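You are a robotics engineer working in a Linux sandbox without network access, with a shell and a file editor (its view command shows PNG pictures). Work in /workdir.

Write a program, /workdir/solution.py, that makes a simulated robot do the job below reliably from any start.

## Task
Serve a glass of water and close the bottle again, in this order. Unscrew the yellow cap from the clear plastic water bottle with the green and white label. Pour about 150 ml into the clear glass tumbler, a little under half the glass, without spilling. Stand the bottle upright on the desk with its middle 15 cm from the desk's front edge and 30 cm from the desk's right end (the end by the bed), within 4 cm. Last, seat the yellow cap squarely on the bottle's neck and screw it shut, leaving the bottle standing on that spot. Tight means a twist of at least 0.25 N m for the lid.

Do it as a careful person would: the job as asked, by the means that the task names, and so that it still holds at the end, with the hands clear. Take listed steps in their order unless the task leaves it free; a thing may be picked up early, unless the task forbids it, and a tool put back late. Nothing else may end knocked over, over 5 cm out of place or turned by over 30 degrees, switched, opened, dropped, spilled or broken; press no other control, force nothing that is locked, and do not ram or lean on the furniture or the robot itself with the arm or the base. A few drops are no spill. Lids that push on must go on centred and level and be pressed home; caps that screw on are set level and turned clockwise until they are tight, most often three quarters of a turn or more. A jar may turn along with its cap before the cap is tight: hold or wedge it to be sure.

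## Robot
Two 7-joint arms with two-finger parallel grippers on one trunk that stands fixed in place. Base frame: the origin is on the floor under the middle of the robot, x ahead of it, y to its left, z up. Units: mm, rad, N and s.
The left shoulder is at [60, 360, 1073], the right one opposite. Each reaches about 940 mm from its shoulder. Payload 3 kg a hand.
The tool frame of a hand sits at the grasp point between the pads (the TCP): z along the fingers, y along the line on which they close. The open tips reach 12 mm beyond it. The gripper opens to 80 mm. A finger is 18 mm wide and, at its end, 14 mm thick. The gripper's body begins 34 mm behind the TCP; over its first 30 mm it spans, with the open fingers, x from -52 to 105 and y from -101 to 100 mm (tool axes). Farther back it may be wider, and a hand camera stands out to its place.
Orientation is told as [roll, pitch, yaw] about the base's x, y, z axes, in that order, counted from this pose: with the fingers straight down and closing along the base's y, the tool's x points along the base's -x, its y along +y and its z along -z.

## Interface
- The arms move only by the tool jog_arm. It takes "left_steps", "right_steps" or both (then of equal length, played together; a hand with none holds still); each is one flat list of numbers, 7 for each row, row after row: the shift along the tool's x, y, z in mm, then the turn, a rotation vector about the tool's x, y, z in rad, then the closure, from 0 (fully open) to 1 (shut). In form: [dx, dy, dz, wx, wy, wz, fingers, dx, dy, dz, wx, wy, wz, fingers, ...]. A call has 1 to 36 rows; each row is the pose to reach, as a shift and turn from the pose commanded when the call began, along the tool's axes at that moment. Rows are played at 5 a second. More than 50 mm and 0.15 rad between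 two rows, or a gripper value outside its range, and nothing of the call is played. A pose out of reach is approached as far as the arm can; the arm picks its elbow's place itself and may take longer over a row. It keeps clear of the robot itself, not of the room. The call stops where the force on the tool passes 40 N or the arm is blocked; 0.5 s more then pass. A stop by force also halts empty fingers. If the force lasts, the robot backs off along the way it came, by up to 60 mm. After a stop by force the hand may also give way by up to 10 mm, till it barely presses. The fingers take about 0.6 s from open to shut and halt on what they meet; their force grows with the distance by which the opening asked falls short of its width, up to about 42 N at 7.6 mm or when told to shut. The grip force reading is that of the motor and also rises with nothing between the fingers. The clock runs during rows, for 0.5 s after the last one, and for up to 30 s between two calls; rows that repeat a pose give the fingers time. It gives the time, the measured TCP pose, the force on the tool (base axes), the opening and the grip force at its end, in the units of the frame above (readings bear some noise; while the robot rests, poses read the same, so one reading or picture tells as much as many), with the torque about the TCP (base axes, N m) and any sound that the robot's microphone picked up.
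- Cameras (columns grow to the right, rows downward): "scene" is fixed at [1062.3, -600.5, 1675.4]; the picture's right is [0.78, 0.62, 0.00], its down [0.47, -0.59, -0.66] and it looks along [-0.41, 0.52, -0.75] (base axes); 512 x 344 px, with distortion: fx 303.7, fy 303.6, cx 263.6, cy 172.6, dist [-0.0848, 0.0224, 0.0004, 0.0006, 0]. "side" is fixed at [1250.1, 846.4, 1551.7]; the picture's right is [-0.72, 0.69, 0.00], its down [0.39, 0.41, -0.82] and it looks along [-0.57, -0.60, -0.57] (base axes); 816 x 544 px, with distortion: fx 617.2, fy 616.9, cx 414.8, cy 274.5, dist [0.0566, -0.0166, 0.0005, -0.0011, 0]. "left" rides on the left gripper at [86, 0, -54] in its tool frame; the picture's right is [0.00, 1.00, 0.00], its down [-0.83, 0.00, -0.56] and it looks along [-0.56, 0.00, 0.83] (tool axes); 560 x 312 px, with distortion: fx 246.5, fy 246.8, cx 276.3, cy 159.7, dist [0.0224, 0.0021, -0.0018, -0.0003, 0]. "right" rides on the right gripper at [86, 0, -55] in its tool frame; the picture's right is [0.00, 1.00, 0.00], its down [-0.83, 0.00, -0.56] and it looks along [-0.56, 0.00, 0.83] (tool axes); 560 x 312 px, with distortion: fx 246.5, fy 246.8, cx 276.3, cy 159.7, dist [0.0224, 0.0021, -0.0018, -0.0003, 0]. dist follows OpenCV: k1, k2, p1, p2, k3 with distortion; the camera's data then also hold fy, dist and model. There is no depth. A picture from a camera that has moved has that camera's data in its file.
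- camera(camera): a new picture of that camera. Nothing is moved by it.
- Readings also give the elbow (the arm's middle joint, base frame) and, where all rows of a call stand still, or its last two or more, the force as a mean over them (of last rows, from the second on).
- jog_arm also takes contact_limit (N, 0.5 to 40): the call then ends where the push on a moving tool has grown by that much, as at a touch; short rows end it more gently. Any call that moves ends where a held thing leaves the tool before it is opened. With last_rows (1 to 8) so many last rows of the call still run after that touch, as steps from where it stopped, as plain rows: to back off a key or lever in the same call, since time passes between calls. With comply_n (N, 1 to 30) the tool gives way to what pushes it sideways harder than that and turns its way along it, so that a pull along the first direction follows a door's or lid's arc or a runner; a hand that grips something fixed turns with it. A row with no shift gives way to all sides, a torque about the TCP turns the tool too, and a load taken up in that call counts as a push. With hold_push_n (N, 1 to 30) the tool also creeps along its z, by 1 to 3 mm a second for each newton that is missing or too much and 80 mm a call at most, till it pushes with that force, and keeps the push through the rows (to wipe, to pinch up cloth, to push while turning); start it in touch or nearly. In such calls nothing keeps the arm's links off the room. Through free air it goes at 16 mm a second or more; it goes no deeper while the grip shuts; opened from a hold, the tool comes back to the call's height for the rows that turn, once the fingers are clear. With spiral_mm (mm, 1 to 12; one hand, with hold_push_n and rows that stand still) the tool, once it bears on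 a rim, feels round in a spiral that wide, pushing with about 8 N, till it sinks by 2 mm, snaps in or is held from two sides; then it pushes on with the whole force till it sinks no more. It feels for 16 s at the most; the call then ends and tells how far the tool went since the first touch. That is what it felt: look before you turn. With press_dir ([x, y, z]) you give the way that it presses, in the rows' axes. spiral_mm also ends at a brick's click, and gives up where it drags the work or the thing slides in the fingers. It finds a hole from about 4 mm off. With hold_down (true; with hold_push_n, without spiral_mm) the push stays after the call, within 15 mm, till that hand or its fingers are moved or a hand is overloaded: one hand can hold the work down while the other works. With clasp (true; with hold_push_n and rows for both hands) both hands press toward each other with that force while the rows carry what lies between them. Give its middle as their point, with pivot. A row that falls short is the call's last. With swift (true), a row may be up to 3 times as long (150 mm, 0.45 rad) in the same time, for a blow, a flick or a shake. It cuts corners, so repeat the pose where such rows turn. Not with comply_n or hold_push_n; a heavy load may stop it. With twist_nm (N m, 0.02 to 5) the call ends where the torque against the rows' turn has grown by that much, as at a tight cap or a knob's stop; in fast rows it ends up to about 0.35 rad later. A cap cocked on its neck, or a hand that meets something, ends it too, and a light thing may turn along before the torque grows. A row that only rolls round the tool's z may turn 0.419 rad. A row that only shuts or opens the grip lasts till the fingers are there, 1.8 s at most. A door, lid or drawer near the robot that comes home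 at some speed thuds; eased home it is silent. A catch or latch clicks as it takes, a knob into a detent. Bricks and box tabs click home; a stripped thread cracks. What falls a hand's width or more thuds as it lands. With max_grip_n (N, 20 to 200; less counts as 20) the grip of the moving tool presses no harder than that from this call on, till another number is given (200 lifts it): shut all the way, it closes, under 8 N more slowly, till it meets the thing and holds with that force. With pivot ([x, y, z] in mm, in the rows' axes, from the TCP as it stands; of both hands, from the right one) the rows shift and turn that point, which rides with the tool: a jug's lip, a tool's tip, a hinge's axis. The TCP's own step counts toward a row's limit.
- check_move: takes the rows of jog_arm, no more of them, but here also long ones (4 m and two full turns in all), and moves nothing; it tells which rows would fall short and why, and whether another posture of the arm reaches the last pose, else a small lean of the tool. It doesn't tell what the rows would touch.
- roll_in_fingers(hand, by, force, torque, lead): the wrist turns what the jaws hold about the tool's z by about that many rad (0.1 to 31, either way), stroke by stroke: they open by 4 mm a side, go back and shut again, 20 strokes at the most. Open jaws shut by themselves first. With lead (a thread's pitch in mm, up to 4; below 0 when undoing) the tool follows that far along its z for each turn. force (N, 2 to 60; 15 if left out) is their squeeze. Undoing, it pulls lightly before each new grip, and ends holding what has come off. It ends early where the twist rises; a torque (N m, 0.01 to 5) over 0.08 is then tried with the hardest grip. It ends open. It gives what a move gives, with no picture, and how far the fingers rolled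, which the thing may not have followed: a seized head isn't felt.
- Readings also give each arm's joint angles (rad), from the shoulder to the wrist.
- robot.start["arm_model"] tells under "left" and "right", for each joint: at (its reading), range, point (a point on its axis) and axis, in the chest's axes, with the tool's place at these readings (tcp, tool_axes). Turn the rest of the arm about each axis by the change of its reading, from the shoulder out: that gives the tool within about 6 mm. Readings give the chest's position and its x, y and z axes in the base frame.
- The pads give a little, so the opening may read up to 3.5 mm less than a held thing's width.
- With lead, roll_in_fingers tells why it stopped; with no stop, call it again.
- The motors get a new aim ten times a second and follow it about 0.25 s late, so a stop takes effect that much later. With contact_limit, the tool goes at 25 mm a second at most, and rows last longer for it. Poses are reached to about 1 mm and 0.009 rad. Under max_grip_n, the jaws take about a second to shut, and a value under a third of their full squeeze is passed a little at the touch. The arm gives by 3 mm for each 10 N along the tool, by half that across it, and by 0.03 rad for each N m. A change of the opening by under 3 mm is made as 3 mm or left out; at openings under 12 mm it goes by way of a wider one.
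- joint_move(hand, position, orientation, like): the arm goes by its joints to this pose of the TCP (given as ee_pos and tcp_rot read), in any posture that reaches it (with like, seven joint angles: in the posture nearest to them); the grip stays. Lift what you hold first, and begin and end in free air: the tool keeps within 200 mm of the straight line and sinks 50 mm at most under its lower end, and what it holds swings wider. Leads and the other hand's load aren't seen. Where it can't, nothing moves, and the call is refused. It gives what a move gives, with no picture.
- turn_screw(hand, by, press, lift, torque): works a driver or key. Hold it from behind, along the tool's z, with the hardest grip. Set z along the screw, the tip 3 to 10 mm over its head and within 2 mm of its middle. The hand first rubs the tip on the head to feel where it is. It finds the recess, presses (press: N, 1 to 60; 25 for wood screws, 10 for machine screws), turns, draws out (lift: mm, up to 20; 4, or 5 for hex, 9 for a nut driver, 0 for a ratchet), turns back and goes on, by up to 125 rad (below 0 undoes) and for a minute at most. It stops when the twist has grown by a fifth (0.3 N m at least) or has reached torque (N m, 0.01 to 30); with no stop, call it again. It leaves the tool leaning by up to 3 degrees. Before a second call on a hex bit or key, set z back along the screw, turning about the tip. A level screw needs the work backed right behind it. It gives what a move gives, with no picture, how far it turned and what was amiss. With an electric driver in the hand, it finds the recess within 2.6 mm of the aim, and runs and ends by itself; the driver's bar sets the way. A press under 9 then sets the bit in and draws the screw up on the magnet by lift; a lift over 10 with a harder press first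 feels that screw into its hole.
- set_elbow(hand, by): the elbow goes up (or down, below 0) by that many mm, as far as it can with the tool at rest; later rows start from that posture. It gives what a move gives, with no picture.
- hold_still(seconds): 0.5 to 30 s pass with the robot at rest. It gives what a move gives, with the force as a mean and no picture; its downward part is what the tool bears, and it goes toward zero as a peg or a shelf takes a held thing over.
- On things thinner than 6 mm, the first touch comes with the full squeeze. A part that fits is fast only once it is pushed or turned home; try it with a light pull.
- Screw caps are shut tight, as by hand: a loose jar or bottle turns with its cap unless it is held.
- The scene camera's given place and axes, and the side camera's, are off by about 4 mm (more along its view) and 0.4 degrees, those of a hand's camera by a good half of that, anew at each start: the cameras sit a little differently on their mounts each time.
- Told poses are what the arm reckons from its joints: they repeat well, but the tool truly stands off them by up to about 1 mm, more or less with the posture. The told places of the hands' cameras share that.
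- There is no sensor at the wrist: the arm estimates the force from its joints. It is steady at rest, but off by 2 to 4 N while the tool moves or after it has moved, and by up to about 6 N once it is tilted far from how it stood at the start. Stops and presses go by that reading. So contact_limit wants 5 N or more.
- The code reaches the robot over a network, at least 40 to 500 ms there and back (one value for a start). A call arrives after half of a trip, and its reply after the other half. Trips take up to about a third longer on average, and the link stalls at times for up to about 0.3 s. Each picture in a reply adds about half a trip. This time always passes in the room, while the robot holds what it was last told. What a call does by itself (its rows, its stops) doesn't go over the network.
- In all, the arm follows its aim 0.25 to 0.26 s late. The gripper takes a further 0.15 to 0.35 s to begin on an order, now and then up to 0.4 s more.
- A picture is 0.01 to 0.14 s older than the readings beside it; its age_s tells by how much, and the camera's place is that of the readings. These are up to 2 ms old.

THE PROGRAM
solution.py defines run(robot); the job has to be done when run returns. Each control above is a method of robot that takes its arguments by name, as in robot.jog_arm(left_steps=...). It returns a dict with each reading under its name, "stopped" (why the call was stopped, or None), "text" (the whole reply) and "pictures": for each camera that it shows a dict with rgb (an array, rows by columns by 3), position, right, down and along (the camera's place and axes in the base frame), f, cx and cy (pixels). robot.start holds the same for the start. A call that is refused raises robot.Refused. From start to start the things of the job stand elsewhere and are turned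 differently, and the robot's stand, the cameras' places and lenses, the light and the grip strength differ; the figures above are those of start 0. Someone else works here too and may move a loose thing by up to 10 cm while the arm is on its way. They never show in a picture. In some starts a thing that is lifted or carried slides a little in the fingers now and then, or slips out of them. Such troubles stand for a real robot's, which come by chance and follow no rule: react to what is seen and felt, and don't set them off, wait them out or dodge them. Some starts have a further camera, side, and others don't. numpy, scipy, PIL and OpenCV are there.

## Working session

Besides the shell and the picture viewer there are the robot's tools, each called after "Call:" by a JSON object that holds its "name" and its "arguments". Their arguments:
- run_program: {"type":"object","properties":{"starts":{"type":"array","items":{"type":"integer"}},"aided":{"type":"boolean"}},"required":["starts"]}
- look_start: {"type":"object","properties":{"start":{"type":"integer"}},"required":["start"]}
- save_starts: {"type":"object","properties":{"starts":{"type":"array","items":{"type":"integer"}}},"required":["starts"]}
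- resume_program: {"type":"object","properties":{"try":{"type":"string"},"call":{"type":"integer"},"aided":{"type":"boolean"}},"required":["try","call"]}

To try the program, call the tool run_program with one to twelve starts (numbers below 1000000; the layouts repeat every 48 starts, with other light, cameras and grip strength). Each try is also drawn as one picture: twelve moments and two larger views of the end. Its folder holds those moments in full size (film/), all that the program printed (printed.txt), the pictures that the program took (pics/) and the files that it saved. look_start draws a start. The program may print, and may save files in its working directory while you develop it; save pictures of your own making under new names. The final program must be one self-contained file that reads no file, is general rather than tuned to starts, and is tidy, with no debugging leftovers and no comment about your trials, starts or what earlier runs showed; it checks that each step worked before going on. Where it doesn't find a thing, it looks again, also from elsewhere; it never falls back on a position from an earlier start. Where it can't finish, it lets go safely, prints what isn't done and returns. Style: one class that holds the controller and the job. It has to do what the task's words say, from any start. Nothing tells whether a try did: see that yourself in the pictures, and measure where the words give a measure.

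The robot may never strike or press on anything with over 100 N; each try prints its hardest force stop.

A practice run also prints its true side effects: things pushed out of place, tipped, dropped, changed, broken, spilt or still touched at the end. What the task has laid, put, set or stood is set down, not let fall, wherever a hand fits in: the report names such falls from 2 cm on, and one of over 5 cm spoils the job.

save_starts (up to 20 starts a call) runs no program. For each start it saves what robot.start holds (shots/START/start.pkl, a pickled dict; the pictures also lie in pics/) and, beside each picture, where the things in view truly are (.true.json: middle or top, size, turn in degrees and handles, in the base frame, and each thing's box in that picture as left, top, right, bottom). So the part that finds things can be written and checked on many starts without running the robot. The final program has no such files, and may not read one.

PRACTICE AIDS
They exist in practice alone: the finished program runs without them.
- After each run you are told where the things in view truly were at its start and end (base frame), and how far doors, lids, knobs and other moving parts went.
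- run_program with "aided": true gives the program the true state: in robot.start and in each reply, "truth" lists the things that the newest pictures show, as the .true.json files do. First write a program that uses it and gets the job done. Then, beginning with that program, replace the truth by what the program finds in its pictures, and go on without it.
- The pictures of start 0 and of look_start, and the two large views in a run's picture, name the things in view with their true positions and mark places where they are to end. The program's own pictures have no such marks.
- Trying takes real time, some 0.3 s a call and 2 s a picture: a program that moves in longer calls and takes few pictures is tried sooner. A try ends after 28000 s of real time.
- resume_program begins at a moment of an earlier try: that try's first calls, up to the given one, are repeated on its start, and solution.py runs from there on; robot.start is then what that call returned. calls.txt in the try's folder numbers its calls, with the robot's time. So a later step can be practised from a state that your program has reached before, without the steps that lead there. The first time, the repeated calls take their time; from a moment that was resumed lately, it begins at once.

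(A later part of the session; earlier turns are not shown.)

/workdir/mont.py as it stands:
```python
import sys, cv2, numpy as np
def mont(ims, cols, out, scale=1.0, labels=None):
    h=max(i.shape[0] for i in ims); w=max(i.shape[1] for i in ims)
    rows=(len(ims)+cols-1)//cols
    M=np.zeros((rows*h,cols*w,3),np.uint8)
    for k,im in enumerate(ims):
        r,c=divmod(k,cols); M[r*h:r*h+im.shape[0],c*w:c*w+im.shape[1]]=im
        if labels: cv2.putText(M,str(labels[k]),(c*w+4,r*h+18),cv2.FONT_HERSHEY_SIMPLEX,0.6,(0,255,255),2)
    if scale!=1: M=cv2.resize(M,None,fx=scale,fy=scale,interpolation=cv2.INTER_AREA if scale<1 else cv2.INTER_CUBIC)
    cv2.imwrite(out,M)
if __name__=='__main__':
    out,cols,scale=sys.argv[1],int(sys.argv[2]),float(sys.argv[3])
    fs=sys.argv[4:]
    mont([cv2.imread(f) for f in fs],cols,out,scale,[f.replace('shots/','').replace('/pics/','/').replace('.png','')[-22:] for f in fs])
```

View /workdir/view/m1.png

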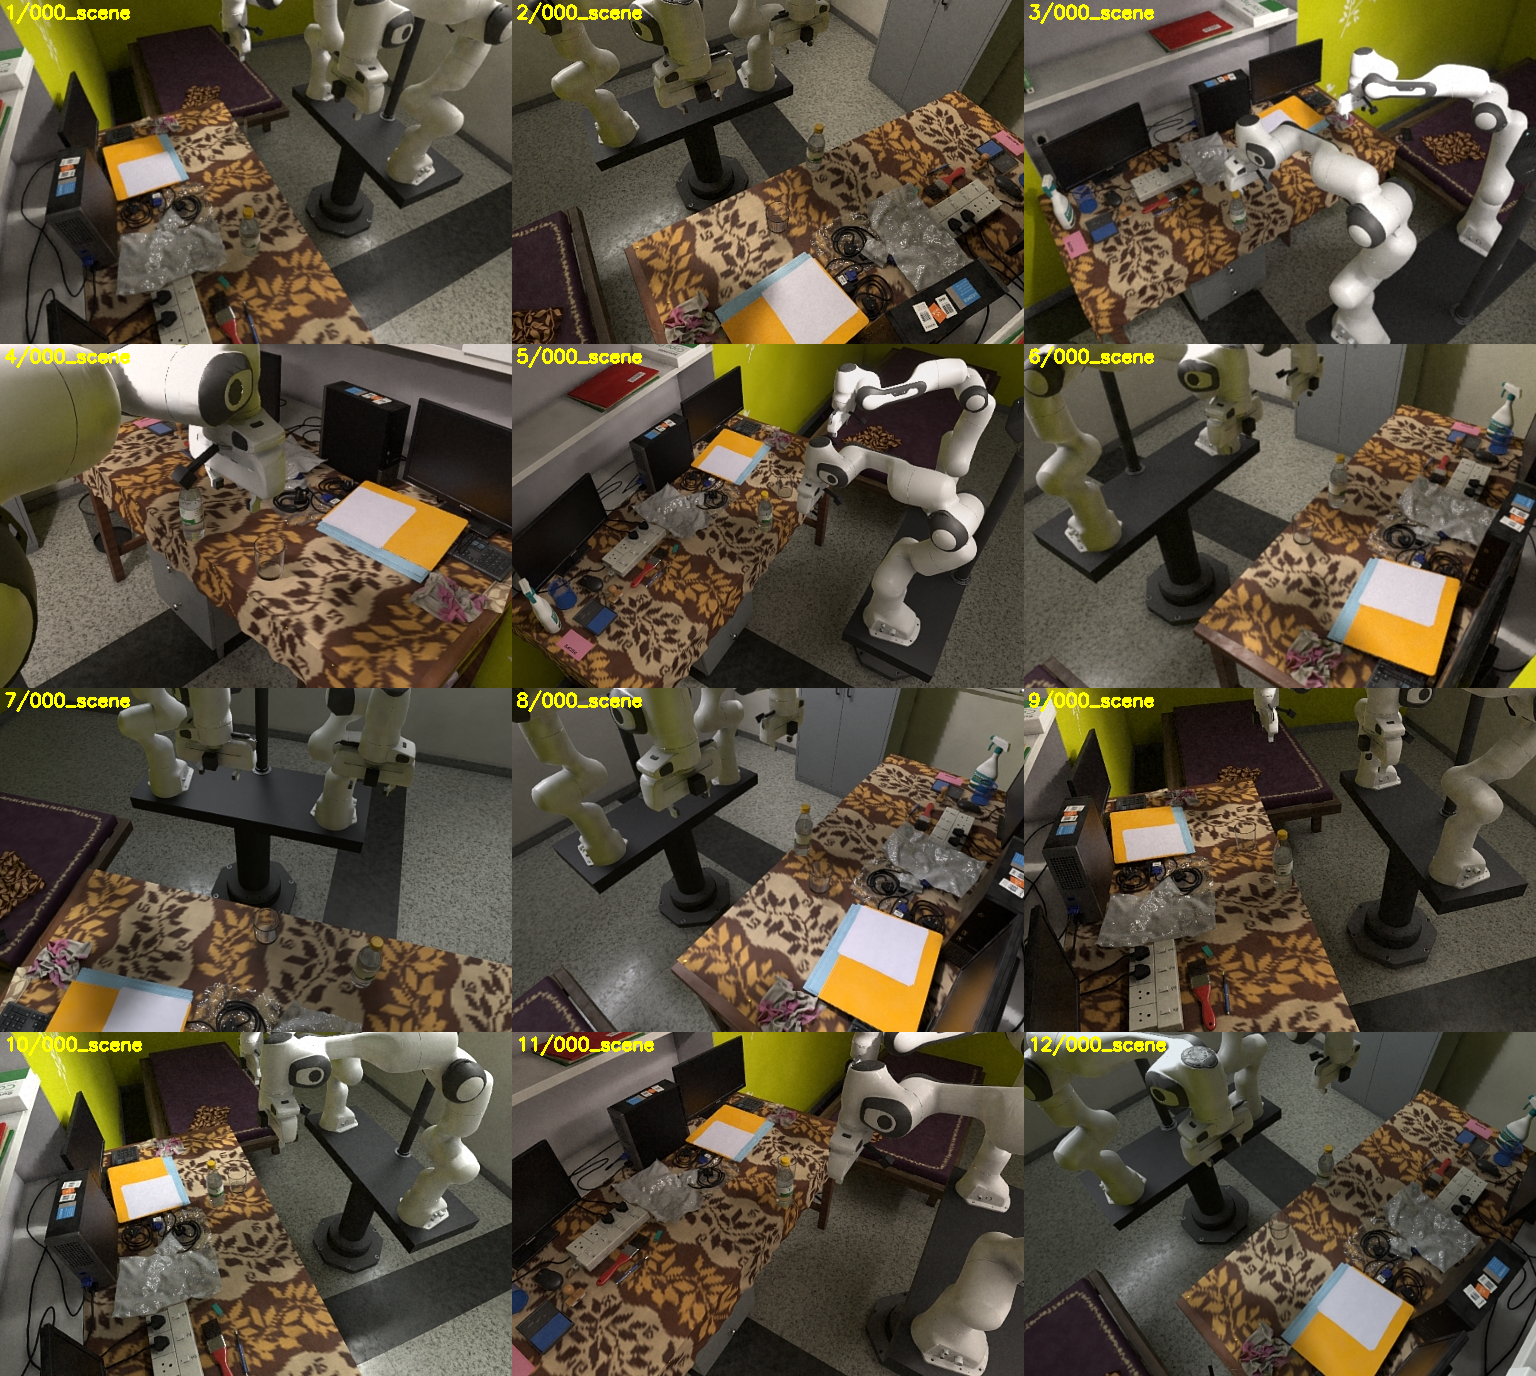

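View /workdir/view/m2.png

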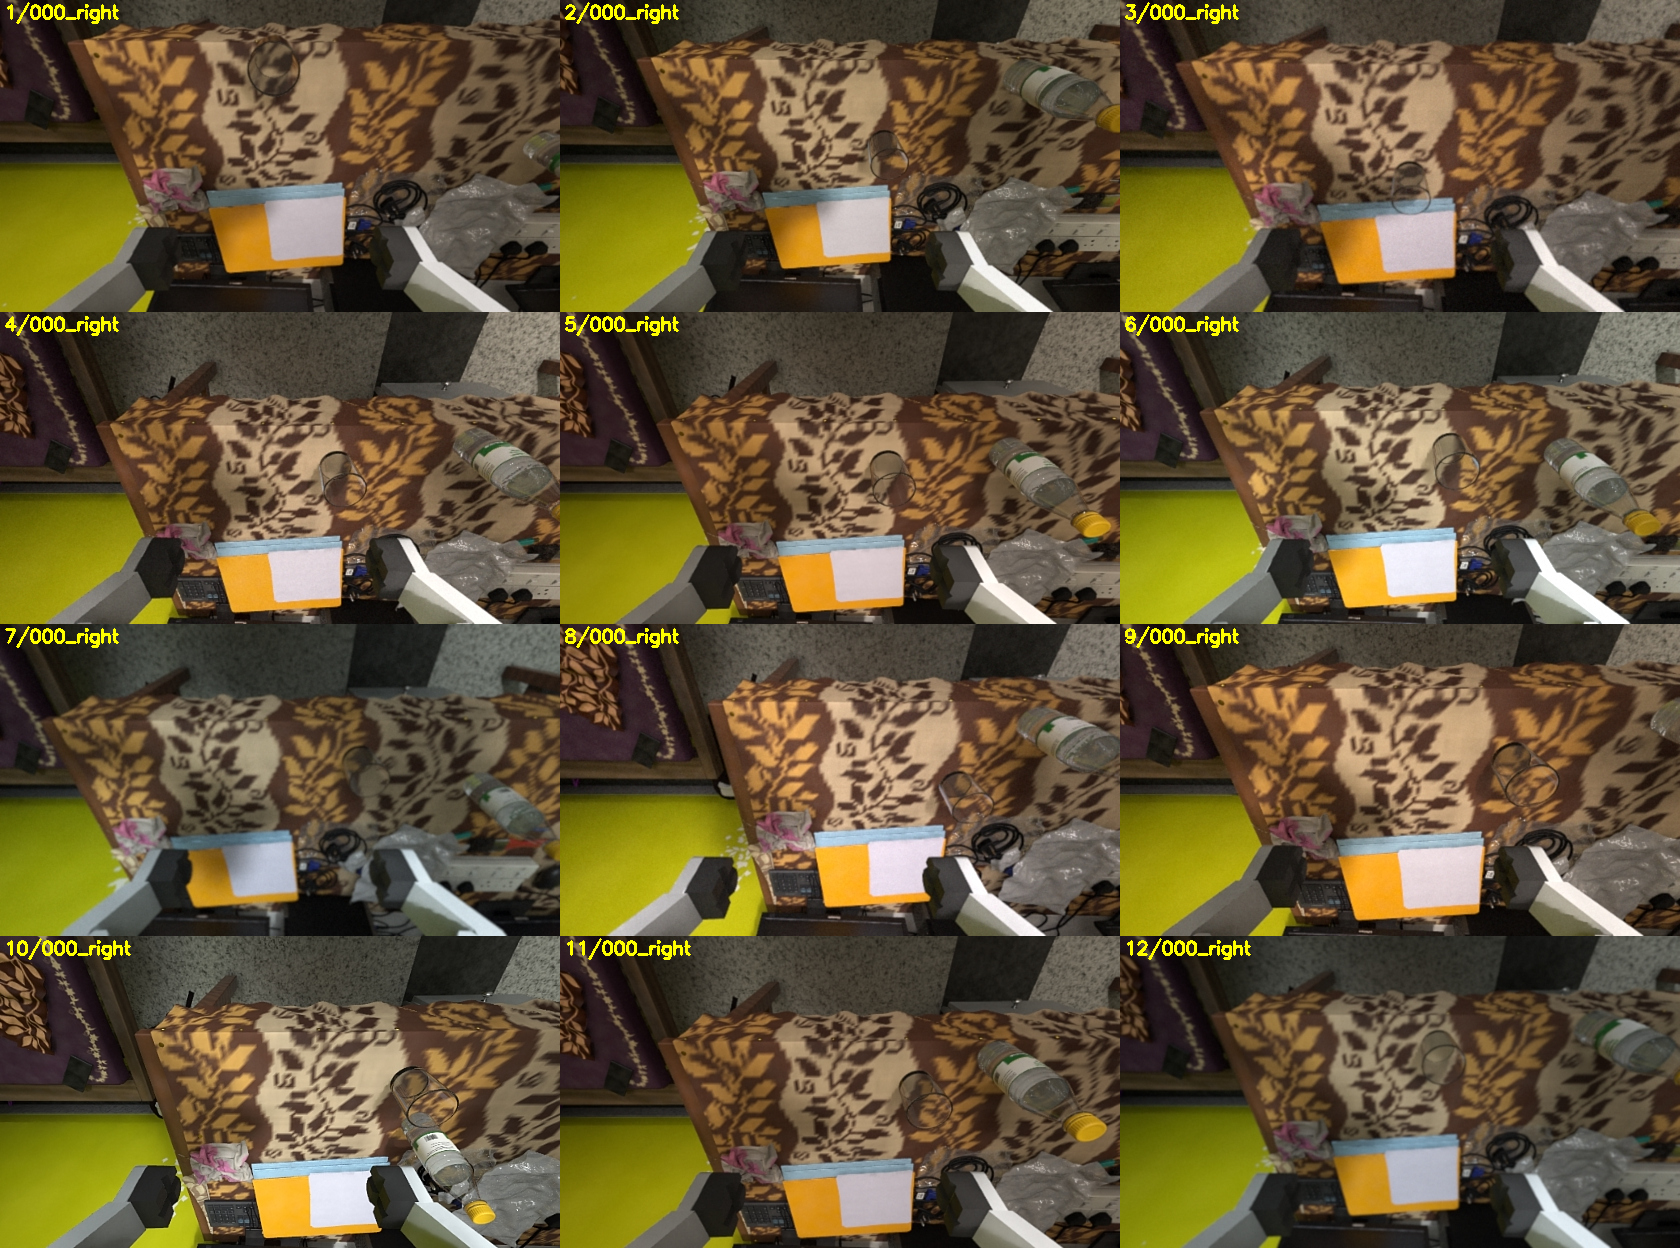

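```bash
cd /workdir; cat > kin0.py <<'E'
import pickle, numpy as np
from scipy.spatial.transform import Rotation as Rot
np.set_printoptions(precision=3,suppress=True,linewidth=160)
for st in (0,5,22):
  s=pickle.load(open(f'shots/{st}/start.pkl','rb'))
  for h in ('left','right'):
    m=s['arm_model'][h]
    P=np.array(m['point']);A=np.array(m['axis']);A/=np.linalg.norm(A,axis=1)[:,None];at=np.array(m['at'])
    R=np.eye(3);t=np.zeros(3);ps=[];ax=[]
    for i in range(7):
        ps.append(R@P[i]+t);ax.append(R@A[i])
        Ri=Rot.from_rotvec(A[i]*(0-at[i])).as_matrix()
        t=t+R@(P[i]-Ri@P[i]);R=R@Ri
    print(st,h); print(np.c_[np.array(ps),np.array(ax)]) if st==0 else None
    print(R@np.array(m['tcp'])+t, (R@np.array(m['tool_axes']).T).T.ravel())
E
python3 kin0.py
```

```text
0 left
[[ 60.    360.      0.      0.      0.     -1.   ]
 [ 60.    360.      0.      0.      1.      0.   ]
 [ 59.975 359.983 315.982   0.      0.     -1.   ]
 [142.506 360.027 315.998   0.      1.      0.   ]
 [ 60.025 360.02  699.957   0.      0.     -1.   ]
 [ 60.025 360.02  699.957   0.      1.      0.   ]
 [-27.985 359.977 806.868   0.     -0.     -1.   ]]
[-28.068 359.971 906.868] [ 1. -0.  0.  0.  1. -0. -0.  0.  1.]
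0 right
[[  60.    -360.       0.       0.       0.       1.   ]
 [  60.    -360.       0.       0.       1.       0.   ]
 [  60.025 -360.041  316.014   -0.       0.       1.   ]
 [ 142.497 -359.958  316.007    0.       1.       0.   ]
 [  59.931 -359.964  700.035   -0.      -0.       1.   ]
 [  59.931 -359.964  700.035    0.       1.      -0.   ]
 [ -28.086 -359.948  807.009   -0.      -0.       1.   ]]
[ -28.097 -360.04   907.009] [ 1. -0.  0.  0.  1.  0. -0. -0.  1.]
5 left
[-28.009 359.977 907.002] [ 1.  0.  0. -0.  1.  0. -0. -0.  1.]
5 right
[ -28.075 -359.997  907.042] [ 1. -0.  0.  0.  1. -0. -0.  0.  1.]
22 left
[-27.916 360.028 907.042] [ 1. -0.  0.  0.  1. -0. -0.  0.  1.]
22 right
[ -28.022 -360.038  906.926] [ 1.  0. -0. -0.  1.  0.  0. -0.  1.]
```

```bash
cd /workdir; python3 - <<'E'
import cv2, json, glob
from mont import mont
ims=[];lab=[]
for i in range(36):
    for c in ('side',):
        for t in json.load(open(f'shots/{i}/pics/000_{c}.true.json'))['things']:
            if t['name']=='water bottle' and 'box' in t:
                l,tp,r,b=t['box']
                if b-tp>95:
                    im=cv2.imread(f'shots/{i}/pics/000_{c}.png')
                    cx,cy=(l+r)//2,(tp+b)//2-5
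                    cr=im[max(cy-80,0):cy+80,max(cx-45,0):cx+45]
                    ims.append(cv2.resize(cr,None,fx=2.6,fy=2.6,interpolation=cv2.INTER_CUBIC));lab.append(i)
mont(ims[:12],6,'view/m1.png',1,lab)
E
```

```text
(no output)
```

View /workdir/view/m1.png

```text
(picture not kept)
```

```bash
cd /workdir; cat > kin.py <<'E'
import numpy as np
from scipy.spatial.transform import Rotation as Rot
SH={'left':np.array([60.,360,1073]),'right':np.array([60.,-360,1073])}
SG={'left':-1.,'right':1.}
LIM=np.array([[-2.86234, 2.86234], [-1.72788, 1.72788], [-2.86234, 2.86234], [0.10472, 3.03687], [-2.86234, 2.86234], [-0.57596, 3.12414], [-3.64774, 2.07694]])
R0=np.diag([-1.,1,-1])
def rz(a):
    a=np.asarray(a,float);c,s=np.cos(a),np.sin(a);o=np.zeros_like(a)
    return np.stack([c,-s,o,s,c,o,o,o,o+1],-1).reshape(a.shape+(3,3))
def ry(a):
    a=np.asarray(a,float);c,s=np.cos(a),np.sin(a);o=np.zeros_like(a)
    return np.stack([c,o,s,o,o+1,o,-s,o,c],-1).reshape(a.shape+(3,3))
def rpy2R(r): return Rot.from_euler('xyz',r).as_matrix()@R0
def R2rpy(R):
    import warnings
    with warnings.catch_warnings():
        warnings.simplefilter('ignore')
        return Rot.from_matrix(R@R0).as_euler('xyz')
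def frames(h,q):
    q=np.asarray(q,float);g=SG[h]
    R1=rz(g*q[...,0]);R2=R1@ry(q[...,1]);R3=R2@rz(g*q[...,2]);R4=R3@ry(q[...,3]);R5=R4@rz(g*q[...,4]);R6=R5@ry(q[...,5]);R7=R6@rz(g*q[...,6])
    E=SH[h]+R3@np.array([82.5,0,316]);W=E+R4@np.array([-82.5,0,384]);P=W+R6@np.array([-88.,0,207])
    return dict(R1=R1,R2=R2,R3=R3,R4=R4,R5=R5,R6=R6,R7=R7,E=E,W=W,P=P)
def jac(h,q):
    f=frames(h,q);g=SG[h]
    ax=[np.array([0,0,g]),f['R1'][:,1],g*f['R2'][:,2],f['R3'][:,1],g*f['R4'][:,2],f['R5'][:,1],g*f['R6'][:,2]]
    pt=[SH[h]]*3+[f['E'],f['W'],f['W'],f['P']]
    return np.array([np.r_[np.cross(a,f['P']-p),a] for a,p in zip(ax,pt)]).T
def wrap(a): return (a+np.pi)%(2*np.pi)-np.pi
def ik(h,p,R,step=0.03):
    g=SG[h];q7=np.arange(LIM[6,0],LIM[6,1],step)
    R6=R@rz(-g*q7);v=p-R6@np.array([-88.,0,207])-SH[h]
    a,b=np.hypot(82.5,316),np.hypot(82.5,384)
    c=((v**2).sum(1)-a*a-b*b)/(2*a*b);k=np.abs(c)<=1
    q7,R6,v,c=q7[k],R6[k],v[k],c[k]
    q4=np.arctan2(82.5,316)+np.arctan2(82.5,384)+np.arccos(c)
    v4=ry(-q4)@np.array([82.5,0,316])+[-82.5,0,384]
    u=np.einsum('nji,nj->ni',R6,v);s=-u[:,1]/v4[:,0];k=np.abs(s)<=1
    q7,R6,q4,v4,u,s=q7[k],R6[k],q4[k],v4[k],u[k],s[k]
    out=[]
    for a5 in (np.arcsin(s),wrap(np.pi-np.arcsin(s))):
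        q6=np.arctan2(v4[:,0]*np.cos(a5),v4[:,2])-np.arctan2(u[:,0],u[:,2]);q6=(q6+1.8)%(2*np.pi)-1.8
        R3=R6@ry(-q6)@rz(-a5)@ry(-q4)
        q2=np.arccos(np.clip(R3[:,2,2],-1,1));a1=np.arctan2(R3[:,1,2],R3[:,0,2]);a3=np.arctan2(R3[:,2,1],-R3[:,2,0])
        out.append(np.c_[g*a1,q2,g*a3,q4,g*a5,q6,q7]);out.append(np.c_[g*wrap(a1+np.pi),-q2,g*wrap(a3+np.pi),q4,g*a5,q6,q7])
    Q=np.concatenate(out)
    return Q[((Q>LIM[:,0])&(Q<LIM[:,1])).all(1)]
def margin(Q): return np.minimum(Q-LIM[:,0],LIM[:,1]-Q).min(-1)
BALLS=[('R3','E',[(0,50,0,60),(0,-50,0,60)]),('R4','W',[(0,0,-300,60)]),
 ('R5','W',[(0,0,-230,58),(0,40,-180,45),(0,75,-120,35),(0,80,-60,35),(0,75,0,55),(0,30,0,55)]),
 ('R6','W',[(0,-5,0,50),(-50,0,5,45),(-88,0,-10,46),(-88,0,40,45),(-88,0,85,45)]),
 ('R7','P',[(0,y,-66,32) for y in (-72,-36,0,36,72)]+[(86,0,-60,24),(50,0,-80,22),(-34,0,-60,20)])]
def balls(h,Q):
    f=frames(h,Q);C=[];r=[]
    for Rn,o,bs in BALLS:
        b=np.array(bs,float);C.append(f[o][...,None,:]+np.einsum('...ij,kj->...ki',f[Rn],b[:,:3]));r.append(b[:,3])
    return np.concatenate(C,-2),np.concatenate(r)
def side_R(yaw,up=True,pitch=0.):
    z=np.array([np.cos(yaw)*np.cos(pitch),np.sin(yaw)*np.cos(pitch),-np.sin(pitch)])
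    y=np.array([np.sin(yaw),-np.cos(yaw),0])*(1 if up else -1)
    return np.c_[np.cross(y,z),y,z]
def top_R(yaw): return rz(yaw)@R0
if __name__=='__main__':
    np.set_printoptions(precision=2,suppress=True,linewidth=160)
    for h,q in (('left',[0.141,-0.433,0.152,2.318,0.066,1.251,0.258]),('right',[0.101,-0.216,0.133,1.997,0.03,1.36,0.225])):
        f=frames(h,q);print(f['P'],R2rpy(f['R7']));Q=ik(h,f['P'],f['R7']);print(len(Q),Q[np.abs(Q-q).sum(1).argmin()],np.abs(frames(h,Q)['P']-f['P']).max())
    for B in ((687,218),(770,-180),(800,-165),(646,274),(833,457)):
      for up in (True,False):
        print(B,'up' if up else 'down')
        for yaw in range(-90,61,15):
            Q=ik('left',np.array([*B,900.]),side_R(np.radians(yaw),up))
            if not len(Q): continue
            C,r=balls('left',Q);low=(C[:,:14,2]-r[:14]).min(1);sc=np.minimum(margin(Q)*150,low-780)
            k=sc.argmax();print('  ',yaw,Q[k],round(margin(Q)[k],2),round(low[k]),frames('left',Q[k])['E'].round())
E
python3 kin.py
```

```text
[ 461.88  228.4  1145.37] [ 0. -0. -0.]
130 [ 0.12 -0.43  0.17  2.32  0.07  1.25  0.25] 6.821210263296962e-13
[ 538.83 -238.26 1191.91] [ 0.  0. -0.]
125 [ 0.08 -0.22  0.15  2.    0.03  1.36  0.22] 6.821210263296962e-13
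(687, 218) up
   -90 [ 0.3   0.89 -0.52  1.71  1.77  1.91  0.64] 0.84 854 [ 350.  312. 1216.]
   -75 [ 2.17 -1.12 -2.1   1.94  1.04  0.81  0.64] 0.6 854 [ 289.  570. 1173.]
   -60 [ 0.67  0.78 -0.75  2.12  2.33  1.71  0.61] 0.53 854 [ 302.  239. 1255.]
   -45 [-0.81  0.81  0.87  2.13  2.1   0.86  0.01] 0.76 854 [ 288.  510. 1252.]
   -30 [-1.11  1.3   1.2   2.13  2.43  0.61 -0.71] 0.43 854 [ 267.  606. 1130.]
   -15 [-1.18  1.55  1.24  2.2   2.69  0.81 -1.19] 0.17 854 [ 252.  623. 1051.]
   0 [ 1.58  1.35 -1.21  2.15 -2.54  0.66  0.85] 0.33 846 [ 136.   45. 1114.]
   15 [ 0.77  0.57 -0.38  2.19 -2.36  1.13 -0.14] 0.5 854 [ 249.  219. 1299.]
   30 [ 1.08  0.72 -0.65  2.08 -1.89  1.02 -0.26] 0.95 854 [ 225.  157. 1268.]
   45 [ 0.12  0.72  0.45  1.98 -1.99  1.66 -0.56] 0.87 854 [ 318.  294. 1262.]
   60 [-1.75 -1.19  2.11  1.83 -0.78  0.96 -0.83] 0.54 854 [ 185.   69. 1152.]
(687, 218) down
   -90 [ 0.52  1.02 -0.8   1.72  1.99  2.1  -2.45] 0.7 854 [ 349.  262. 1188.]
   -75 [-0.92  1.05  0.97  1.93  1.14  0.88 -2.54] 0.68 854 [ 295.  554. 1191.]
   -60 [ 0.65  0.77 -0.73  2.12  2.32  1.7  -2.54] 0.55 854 [ 303.  243. 1257.]
   -45 [-0.55  0.65  0.59  2.15  2.19  1.04 -3.02] 0.63 854 [ 293.  449. 1284.]
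   -30 [-0.68  0.69  0.77  2.22  2.54  1.   -3.32] 0.32 854 [ 289.  470. 1278.]
   -15 [-1.19  1.58  1.25  2.19  2.69  0.8   1.93] 0.14 854 [ 250.  624. 1044.]
   0 [ 1.57  1.34 -1.21  2.15 -2.54  0.67 -2.3 ] 0.33 847 [ 137.   45. 1116.]
   15 [ 1.43  1.01 -1.07  2.12 -2.16  0.69 -2.93] 0.71 854 [ 173.   84. 1207.]
   30 [ 1.54  1.25 -1.22  2.06 -1.51  0.46 -3.32] 0.33 854 [ 148.   54. 1145.]
   45 [ 1.67  1.68 -1.32  2.07 -0.21  0.38  2.02] 0.05 854 [ 110.   42. 1019.]
   60 [ 1.57  1.59 -1.28  1.87 -0.18  0.77  1.96] 0.11 854 [ 138.   44. 1044.]
(770, -180) up
   -75 [0.44 1.25 0.2  0.89 1.92 0.85 0.79] 0.48 853 [ 347.  205. 1096.]
   -60 [0.39 1.19 0.37 0.99 2.22 0.62 0.43] 0.53 854 [ 346.  209. 1118.]
   -45 [ 0.16  1.38  0.93  0.94  2.51  0.4  -0.35] 0.34 854 [ 365.  245. 1083.]
   -30 [ 1.15  1.39 -0.94  0.94 -2.52  0.4   0.37] 0.34 854 [ 252.   96. 1082.]
   -15 [ 0.83  1.17 -0.22  1.01 -2.32  0.67 -0.47] 0.54 854 [ 291.  135. 1123.]
   0 [ 0.72  1.23  0.07  0.92 -2.15  0.94 -0.83] 0.5 854 [ 300.  140. 1100.]
(770, -180) down
   -75 [ 0.52  1.24  0.05  0.9   2.04  0.9  -2.33] 0.49 851 [ 341.  196. 1098.]
   -60 [ 0.33  1.22  0.49  0.98  2.14  0.57 -2.75] 0.5 854 [ 352.  218. 1112.]
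   -45 [ 0.22  1.3   0.76  0.97  2.58  0.46 -3.38] 0.27 854 [ 360.  234. 1099.]
   -30 [ 1.14  1.38 -0.92  0.95 -2.53  0.41 -2.78] 0.33 854 [ 253.   96. 1084.]
   -15 [ 1.15  1.4  -0.97  0.94 -1.81  0.37 -3.41] 0.24 854 [ 252.   96. 1081.]
   0 [ 0.32  1.43  0.91  0.98 -2.81  1.18  2.05] 0.02 854 [ 344.  198. 1068.]
(800, -165) up
   -75 [ 0.54  1.39 -0.09  0.65  2.06  0.92  0.97] 0.34 833 [ 343.  199. 1049.]
   -60 [ 0.58  1.24 -0.04  0.87  2.37  0.72  0.67] 0.48 854 [ 334.  183. 1096.]
   -45 [ 0.31  1.34  0.64  0.8   2.48  0.41 -0.02] 0.39 854 [ 353.  215. 1082.]
   -30 [ 1.    1.41 -0.85  0.78 -2.56  0.37  0.31] 0.3 854 [ 286.  124. 1069.]
   -15 [ 0.76  1.25 -0.22  0.86 -2.32  0.59 -0.5 ] 0.48 854 [ 308.  148. 1097.]
   0 [ 0.66  1.32  0.12  0.76 -2.18  0.88 -0.89] 0.4 854 [ 312.  152. 1071.]
(800, -165) down
   -75 [ 0.51  1.39 -0.02  0.64  1.99  0.9  -2.18] 0.34 834 [ 344.  201. 1048.]
   -60 [ 0.57  1.24 -0.01  0.87  2.35  0.71 -2.48] 0.48 854 [ 335.  185. 1096.]
   -45 [ 0.3   1.34  0.66  0.8   2.47  0.4  -3.17] 0.39 854 [ 353.  216. 1081.]
   -30 [ 1.01  1.43 -0.89  0.77 -2.54  0.36 -2.81] 0.3 854 [ 284.  123. 1066.]
   -15 [ 1.04  1.47 -1.    0.78 -1.72  0.32 -3.47] 0.18 854 [ 281.  120. 1062.]
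   0 [ 0.36  1.46  0.86  0.82 -2.79  1.06  2.05] 0.02 854 [ 338.  190. 1053.]
(646, 274) up
   -90 [ 2.17 -1.02 -2.26  1.88  0.84  1.2   0.76] 0.6 854 [ 280.  569. 1195.]
   -75 [-0.88  0.81  0.74  2.04  1.28  1.14  0.52] 0.92 854 [ 275.  533. 1248.]
   -60 [ 0.54  0.69 -0.72  2.23  2.17  1.77  0.52] 0.69 854 [ 302.  279. 1276.]
   -45 [ 2.06 -0.83 -2.16  2.26  1.95  0.84  0.01] 0.71 854 [ 245.  560. 1253.]
   -30 [ 1.89 -1.1  -1.98  2.3   2.32  0.7  -0.5 ] 0.55 854 [ 225.  617. 1187.]
   -15 [-1.37  1.47  1.22  2.34  2.61  0.77 -1.1 ] 0.25 854 [ 198.  656. 1076.]
   0 [ 1.66  1.45 -1.22  2.33 -2.59  0.74  1.06] 0.27 822 [ 108.   37. 1082.]
   15 [-1.55 -1.22  1.93  2.27 -2.26  0.59  0.55] 0.51 854 [ 131.   52. 1153.]
   30 [ 0.4   0.48  0.    2.31 -2.19  1.36 -0.29] 0.68 854 [ 261.  275. 1316.]
   45 [-1.6  -1.14  1.98  2.18 -1.24  0.62 -0.41] 0.59 854 [ 146.   62. 1175.]
   60 [-1.84 -0.92  2.25  2.03 -1.12  1.04 -0.59] 0.62 854 [ 197.  104. 1222.]
(646, 274) down
   -90 [ 2.18 -1.   -2.28  1.87  0.86  1.21 -2.39] 0.59 854 [ 281.  565. 1197.]
   -75 [ 1.97 -1.11 -2.06  2.08  0.94  0.84 -2.48] 0.62 854 [ 243.  609. 1179.]
   -60 [ 1.95 -1.04 -2.04  2.18  1.39  0.7  -2.81] 0.69 854 [ 236.  603. 1202.]
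   -45 [-0.11  0.47  0.    2.32  2.22  1.35 -2.87] 0.64 854 [ 275.  383. 1318.]
   -30 [-0.77  0.57  0.72  2.37  2.44  1.1  -3.23] 0.42 854 [ 258.  477. 1305.]
   -15 [-1.41  1.59  1.23  2.32  2.61  0.72  1.93] 0.14 854 [ 187.  659. 1040.]
   0 [ 1.66  1.45 -1.22  2.33 -2.59  0.75 -2.09] 0.27 823 [ 109.   37. 1084.]
   15 [ 1.32  0.76 -0.96  2.34 -2.33  0.94 -2.93] 0.53 854 [ 187.  132. 1269.]
   30 [ 1.48  0.99 -1.11  2.24 -1.83  0.69 -3.14] 0.51 854 [ 159.   83. 1216.]
   45 [ 1.42  0.96 -1.03  2.17 -1.41  0.8  -3.5 ] 0.15 854 [ 171.   91. 1221.]
   60 [ 1.68  1.62 -1.28  2.12 -0.13  0.61  1.96] 0.11 854 [ 105.   39. 1034.]
(833, 457) up
   -75 [-0.34  1.37 -0.18  0.71  1.67  1.75  1.06] 0.36 822 [ 363.  482. 1056.]
   -60 [-0.64  1.12  0.42  1.23  1.34  1.26  0.85] 0.61 846 [ 335.  523. 1142.]
   -45 [-0.14  0.95 -0.27  1.49  2.08  1.4   0.73] 0.78 854 [ 357.  423. 1193.]
   -30 [-0.37  0.84  0.11  1.62  2.17  1.07  0.49] 0.7 854 [ 334.  456. 1223.]
   -15 [-0.9   1.06  0.85  1.63  2.28  0.65 -0.08] 0.58 854 [ 296.  559. 1181.]
   0 [-1.14  1.49  1.25  1.63  2.63  0.56 -0.92] 0.23 854 [ 263.  616. 1072.]
   15 [ 0.89  1.47 -1.23  1.63 -2.62  0.56  0.88] 0.24 843 [ 321.  163. 1078.]
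   30 [ 0.73  1.15 -0.97  1.61 -2.21  0.57  0.13] 0.58 854 [ 335.  207. 1160.]
   45 [-0.13  0.85  0.2   1.64 -2.3   1.21 -0.59] 0.57 854 [ 350.  382. 1222.]
   60 [-0.35  1.04  0.6   1.5  -2.3   1.57 -0.83] 0.56 854 [ 364.  423. 1174.]
(833, 457) down
   -75 [-0.21  1.41 -0.52  0.72  2.01  1.86 -2.06] 0.31 820 [ 368.  467. 1052.]
   -60 [-0.57  1.1   0.31  1.22  1.43  1.31 -2.3 ] 0.63 847 [ 340.  511. 1146.]
   -45 [-0.98  1.23  0.95  1.48  1.19  0.74 -2.45] 0.5 854 [ 292.  582. 1134.]
   -30 [-0.58  0.89  0.38  1.6   2.04  0.95 -2.72] 0.82 854 [ 322.  496. 1214.]
   -15 [-0.8   0.97  0.71  1.65  2.33  0.73 -3.14] 0.51 854 [ 304.  536. 1201.]
   0 [-0.85  1.    0.79  1.7   2.75  0.79 -3.53] 0.11 854 [ 301.  543. 1196.]
   15 [ 0.88  1.46 -1.23  1.63 -2.62  0.56 -2.27] 0.24 844 [ 321.  164. 1080.]
   30 [ 0.59  0.99 -0.76  1.64 -2.29  0.7  -3.14] 0.51 854 [ 339.  242. 1195.]
   45 [ 0.81  1.31 -1.13  1.57 -1.5   0.45 -3.47] 0.18 854 [ 330.  183. 1121.]
   60 [ 0.93  1.69 -1.38  1.55 -0.29  0.44  2.02] 0.04 854 [ 311.  158. 1020.]
```

```bash
cd /workdir; sed '/^if __name__/,$d' kin.py > _kin.py; cat > _dev.py <<'E'
import pickle, cv2
np.set_printoptions(precision=2,suppress=True,linewidth=200)
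class Dev:
    def __init__(s,robot):
        s.r=robot;s.st=dict(robot.start);s.n=0
        s.g={h:(0. if s.st[h+'_grip_width']>78 else 1.) for h in SH}
        s.truth={};s.note(robot.start);s.log=[]
    def note(s,r):
        s.st.update({k:v for k,v in r.items() if k!='pictures'})
        for t in (r.get('truth') or []):
            if isinstance(t,dict): s.truth[t['name']]=t
        return r
    def pose(s,h): return np.array(s.st[h+'_ee_pos'],float),rpy2R(s.st[h+'_tcp_rot'])
    def q(s,h): return np.array(s.st[h+'_joint angles'])
    def show(s,tag,h):
        st=s.st;print(tag,h,'t',st['t'],'p',st[h+'_ee_pos'],'F',st[h+'_contact_force'],'T',st[h+'_wrist_torque'],'w',st[h+'_grip_width'],st[h+'_finger_force'],'q',s.q(h),'STOP '+str(st['stopped']) if st.get('stopped') else '')
    def rows(s,h,poses,g=None,**kw):
        if g is not None: s.g[h]=g
        r=None
        for i in range(0,len(poses),36):
            p0,Ra=s.pose(h);flat=[]
            for p,R in poses[i:i+36]: flat+=[*(Ra.T@(p-p0)),*Rot.from_matrix(Ra.T@R).as_rotvec(),s.g[h]]
            r=s.note(s.r.jog_arm(**{h+'_steps':[float(x) for x in flat]},**kw))
            if r['stopped']: break
        return r
    def line(s,h,p,R=None,mm=35,rad=0.11):
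        p0,Ra=s.pose(h);R=Ra if R is None else R;p=np.array(p,float)
        w=Rot.from_matrix(R@Ra.T).as_rotvec();n=max(1,int(np.ceil(max(np.linalg.norm(p-p0)/mm,np.linalg.norm(w)/rad))))
        return [(p0+(p-p0)*k/n,Rot.from_rotvec(w*k/n).as_matrix()@Ra) for k in range(1,n+1)]
    def go(s,h,p,R=None,mm=35,rad=0.11,g=None,**kw): return s.rows(h,s.line(h,p,R,mm,rad),g,**kw)
    def grip(s,h,g,n=1,**kw):
        s.g[h]=g;return s.note(s.r.jog_arm(**{h+'_steps':[0,0,0,0,0,0,g]*n},**kw))
    def jm(s,h,p,R,like):
        return s.note(s.r.joint_move(hand=h,position=[float(x) for x in p],orientation=[float(x) for x in R2rpy(R)],like=[float(x) for x in like]))
    def pic(s,c,tag=''):
        r=s.note(s.r.camera(camera=c));p=r['pictures'][c]
        if tag: pickle.dump(dict(pic=p,st=dict(s.st),truth=dict(s.truth)),open(f'{tag}_{c}.pkl','wb'))
        return p
    def hold(s,t): return s.note(s.r.hold_still(seconds=t))
def bestq(h,p,R,fam=0):
    Q=ik(h,np.array(p,float),R);Q=Q[Q[:,1]>-0.3]
    if fam: Q=Q[Q[:,4]*fam>0]
    C,r=balls(h,Q);low=(C[:,:14,2]-r[:14]).min(1)-p[2]
    return Q[(np.minimum(margin(Q)*100,low+110)+0.03*frames(h,Q)['E'][:,2]).argmax()]
E
cat > _e1.py <<'E'
def run(robot):
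    d=Dev(robot);print(type(robot.start.get('truth')),robot.start.get('truth'))
    B=np.array(d.truth['water bottle']['centre']);T=np.array(d.truth['tumbler']['centre'])
    R=side_R(np.radians(-45));z=R[:,2];G=np.array([B[0],B[1],900.])
    pre=G-170*z;hi=pre+[0,0,200]
    r=d.jm('left',hi,R,bestq('left',hi,R,1));print(r['text']);d.show('jm','left')
    r=d.go('left',pre,R);print(r['text'],list(r),list(r['pictures']));d.show('pre','left');d.pic('left','a')
    d.go('left',G-80*z,R);d.show('pre2','left');d.pic('left','b')
    d.go('left',G-2*z,R,mm=15,contact_limit=8);d.show('at','left');d.pic('left','c')
    r=d.grip('left',1,max_grip_n=20);d.show('grip','left');print(r['text'][-300:])
    d.hold(1);d.show('grip','left')
    r=d.grip('left',1,max_grip_n=200);d.show('grip','left');d.hold(1);d.show('grip','left');d.pic('left','d');d.pic('side','d')
    Rt=top_R(np.radians(30))
    d.go('right',[B[0],B[1],1080],Rt);d.show('above','right');d.pic('right','e')
    d.go('right',[B[0],B[1],1030],Rt);d.show('above','right');d.pic('right','f')
    d.go('right',[B[0],B[1],993],Rt,mm=10,contact_limit=8);d.show('at','right');d.pic('right','g');d.pic('side','g')
    for k in range(3):
        r=d.note(robot.roll_in_fingers(hand='right',by=-9,force=25,torque=1.5,lead=-3));print(r['text'],list(r));d.show('roll','right');d.show('roll','left');d.pic('right',f'h{k}');d.pic('side',f'h{k}')
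        print(d.truth)
        if d.st['right_grip_width']<34: break
E
cat _kin.py _dev.py _e1.py > solution.py
```

```text
(no output)
```

Call:
{"name": "run_program", "arguments": {"starts": [5], "aided": true}}

```text
start 5: the program ran to its end; ended at 36 s after 23 calls; force stops 0; side effects: water is still touched; picture: runs/003_start5/film.png
truly, at the start (base frame, mm): water bottle middle [687.0, 218.0, 886.0], turned -106.0 degrees; tumbler middle [720.0, -20.0, 826.0], turned -111.0 degrees; front desk strip top [755.0, 185.0, 780.0], turned -90.0 degrees; lid middle [687.0, 218.0, 990.0], turned -107.0 degrees
truly, at the end (base frame, mm): water bottle middle [687.0, 218.0, 887.0], turned -106.0 degrees; tumbler middle [720.0, -20.0, 826.0], turned -111.0 degrees; front desk strip top [755.0, 185.0, 780.0], turned -90.0 degrees; lid middle [687.0, 218.0, 990.0], turned -106.0 degrees; near power lead middle [986.0, 204.0, 786.0]; crumpled plastic bag middle [996.0, 188.0, 784.0], its own corners [[909.0, 291.0, 787.0], [919.0, 102.0, 780.0], [1080.0, 84.0, 781.0], [1078.0, 284.0, 780.0]], 80% lying open; near lead plug middle [1009.0, 183.0, 800.0], turned 35.0 degrees; near lead connector middle [1054.0, 218.0, 789.0], turned -174.0 degrees; small bubble wrap scrap middle [1065.0, 245.0, 798.0], its own corners [[1011.0, 260.0, 790.0], [1046.0, 192.0, 809.0], [1118.0, 231.0, 787.0], [1081.0, 298.0, 783.0]], 95% lying open; near video lead plug middle [1087.0, 131.0, 788.0], turned 172.0 degrees; usb stick middle [955.0, 537.0, 784.0], turned 110.0 degrees; large bubble wrap middle [1083.0, 389.0, 805.0], its own corners [[930.0, 503.0, 842.0], [904.0, 323.0, 820.0], [1231.0, 254.0, 830.0], [1264.0, 472.0, 838.0]], 86%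 lying open; video lead middle [1057.0, 4.0, 784.0]
{'name': 'tumbler', 'centre': [720.0, -20.0, 826.0], 'size': [80.0, 78.0, 92.0], 'yaw': -111.0, 'tilt': 0, 'foot_top_z': [780.0, 872.0]}, 'front desk strip': {'name': 'front desk strip', 'top': [755.0, 185.0, 780.0], 'size': [1100.0, 240.0], 'yaw': -90.0}, 'lid': {'name': 'lid', 'centre': [687.0, 218.0, 990.0], 'size': [32.0, 32.0, 13.0], 'yaw': -106.0, 'tilt': 0, 'foot_top_z': [984.0, 997.0]}, 'near power lead': {'name': 'near power lead', 'centre': [986.0, 204.0, 786.0], 'corners': [[1048.0, 265.0, 788.0], [979.0, 263.0, 785.0], [943.0, 157.0, 784.0], [1017.0, 144.0, 789.0]], 'top_z': 795.0}, 'crumpled plastic bag': {'name': 'crumpled plastic bag', 'centre': [996.0, 188.0, 784.0], 'corners': [[1080.0, 84.0, 781.0], [1085.0, 285.0, 780.0], [909.0, 291.0, 787.0], [906.0, 97.0, 785.0]], 'top_z': 801.0, 'own_corners': [[909.0, 291.0, 787.0], [919.0, 102.0, 780.0], [1080.0, 84.0, 781.0], [1078.0, 284.0, 780.0]], 'lies_open': 0.8}, 'near lead plug': {'name': 'near lead plug', 'centre': [1009.0, 183.0, 800.0], 'size': [42.0, 56.0, 39.0], 'yaw': 35.0, 'tilt': 180, 'foot_top_z': [780.0, 819.0]}, 'usb stick': {'name': 'usb stick', 'centre': [955.0, 537.0, 784.0], 'size': [8.0, 18.0, 52.0], 'yaw': 110.0, 'tilt': 90, 'foot_top_z': [780.0, 788.0]}, 'near lead connector': {'name': 'near lead connector', 'centre': [1054.0, 218.0, 789.0], 'size': [28.0, 18.0, 55.0], 'yaw': -174.0, 'tilt': 90, 'foot_top_z': [780.0, 798.0]}, 'small bubble wrap scrap': {'name': 'small bubble wrap scrap', 'centre': [1065.0, 245.0, 798.0], 'corners': [[1118.0, 231.0, 787.0], [1081.0, 298.0, 783.0], [1011.0, 260.0, 790.0], [1046.0, 192.0, 809.0]], 'top_z': 815.0, 'own_corners': [[1011.0, 260.0, 790.0], [1046.0, 192.0, 809.0], [1118.0, 231.0, 787.0], [1081.0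, 298.0, 783.0]], 'lies_open': 0.95}, 'near video lead plug': {'name': 'near video lead plug', 'centre': [1087.0, 131.0, 788.0], 'size': [33.0, 15.0, 49.0], 'yaw': 172.0, 'tilt': 90, 'foot_top_z': [780.0, 795.0]}, 'large bubble wrap': {'name': 'large bubble wrap', 'centre': [1083.0, 389.0, 805.0], 'corners': [[1264.0, 472.0, 838.0], [930.0, 503.0, 842.0], [904.0, 323.0, 820.0], [1231.0, 254.0, 830.0]], 'top_z': 842.0, 'own_corners': [[930.0, 503.0, 842.0], [904.0, 323.0, 820.0], [1231.0, 254.0, 830.0], [1264.0, 472.0, 838.0]], 'lies_open': 0.86}, 'video lead': {'name': 'video lead', 'centre': [1057.0, 4.0, 784.0], 'corners': [[1107.0, 262.0, 787.0], [1107.0, 262.0, 787.0], [1047.0, -227.0, 783.0], [1075.0, -231.0, 783.0]], 'top_z': 791.0}}
```

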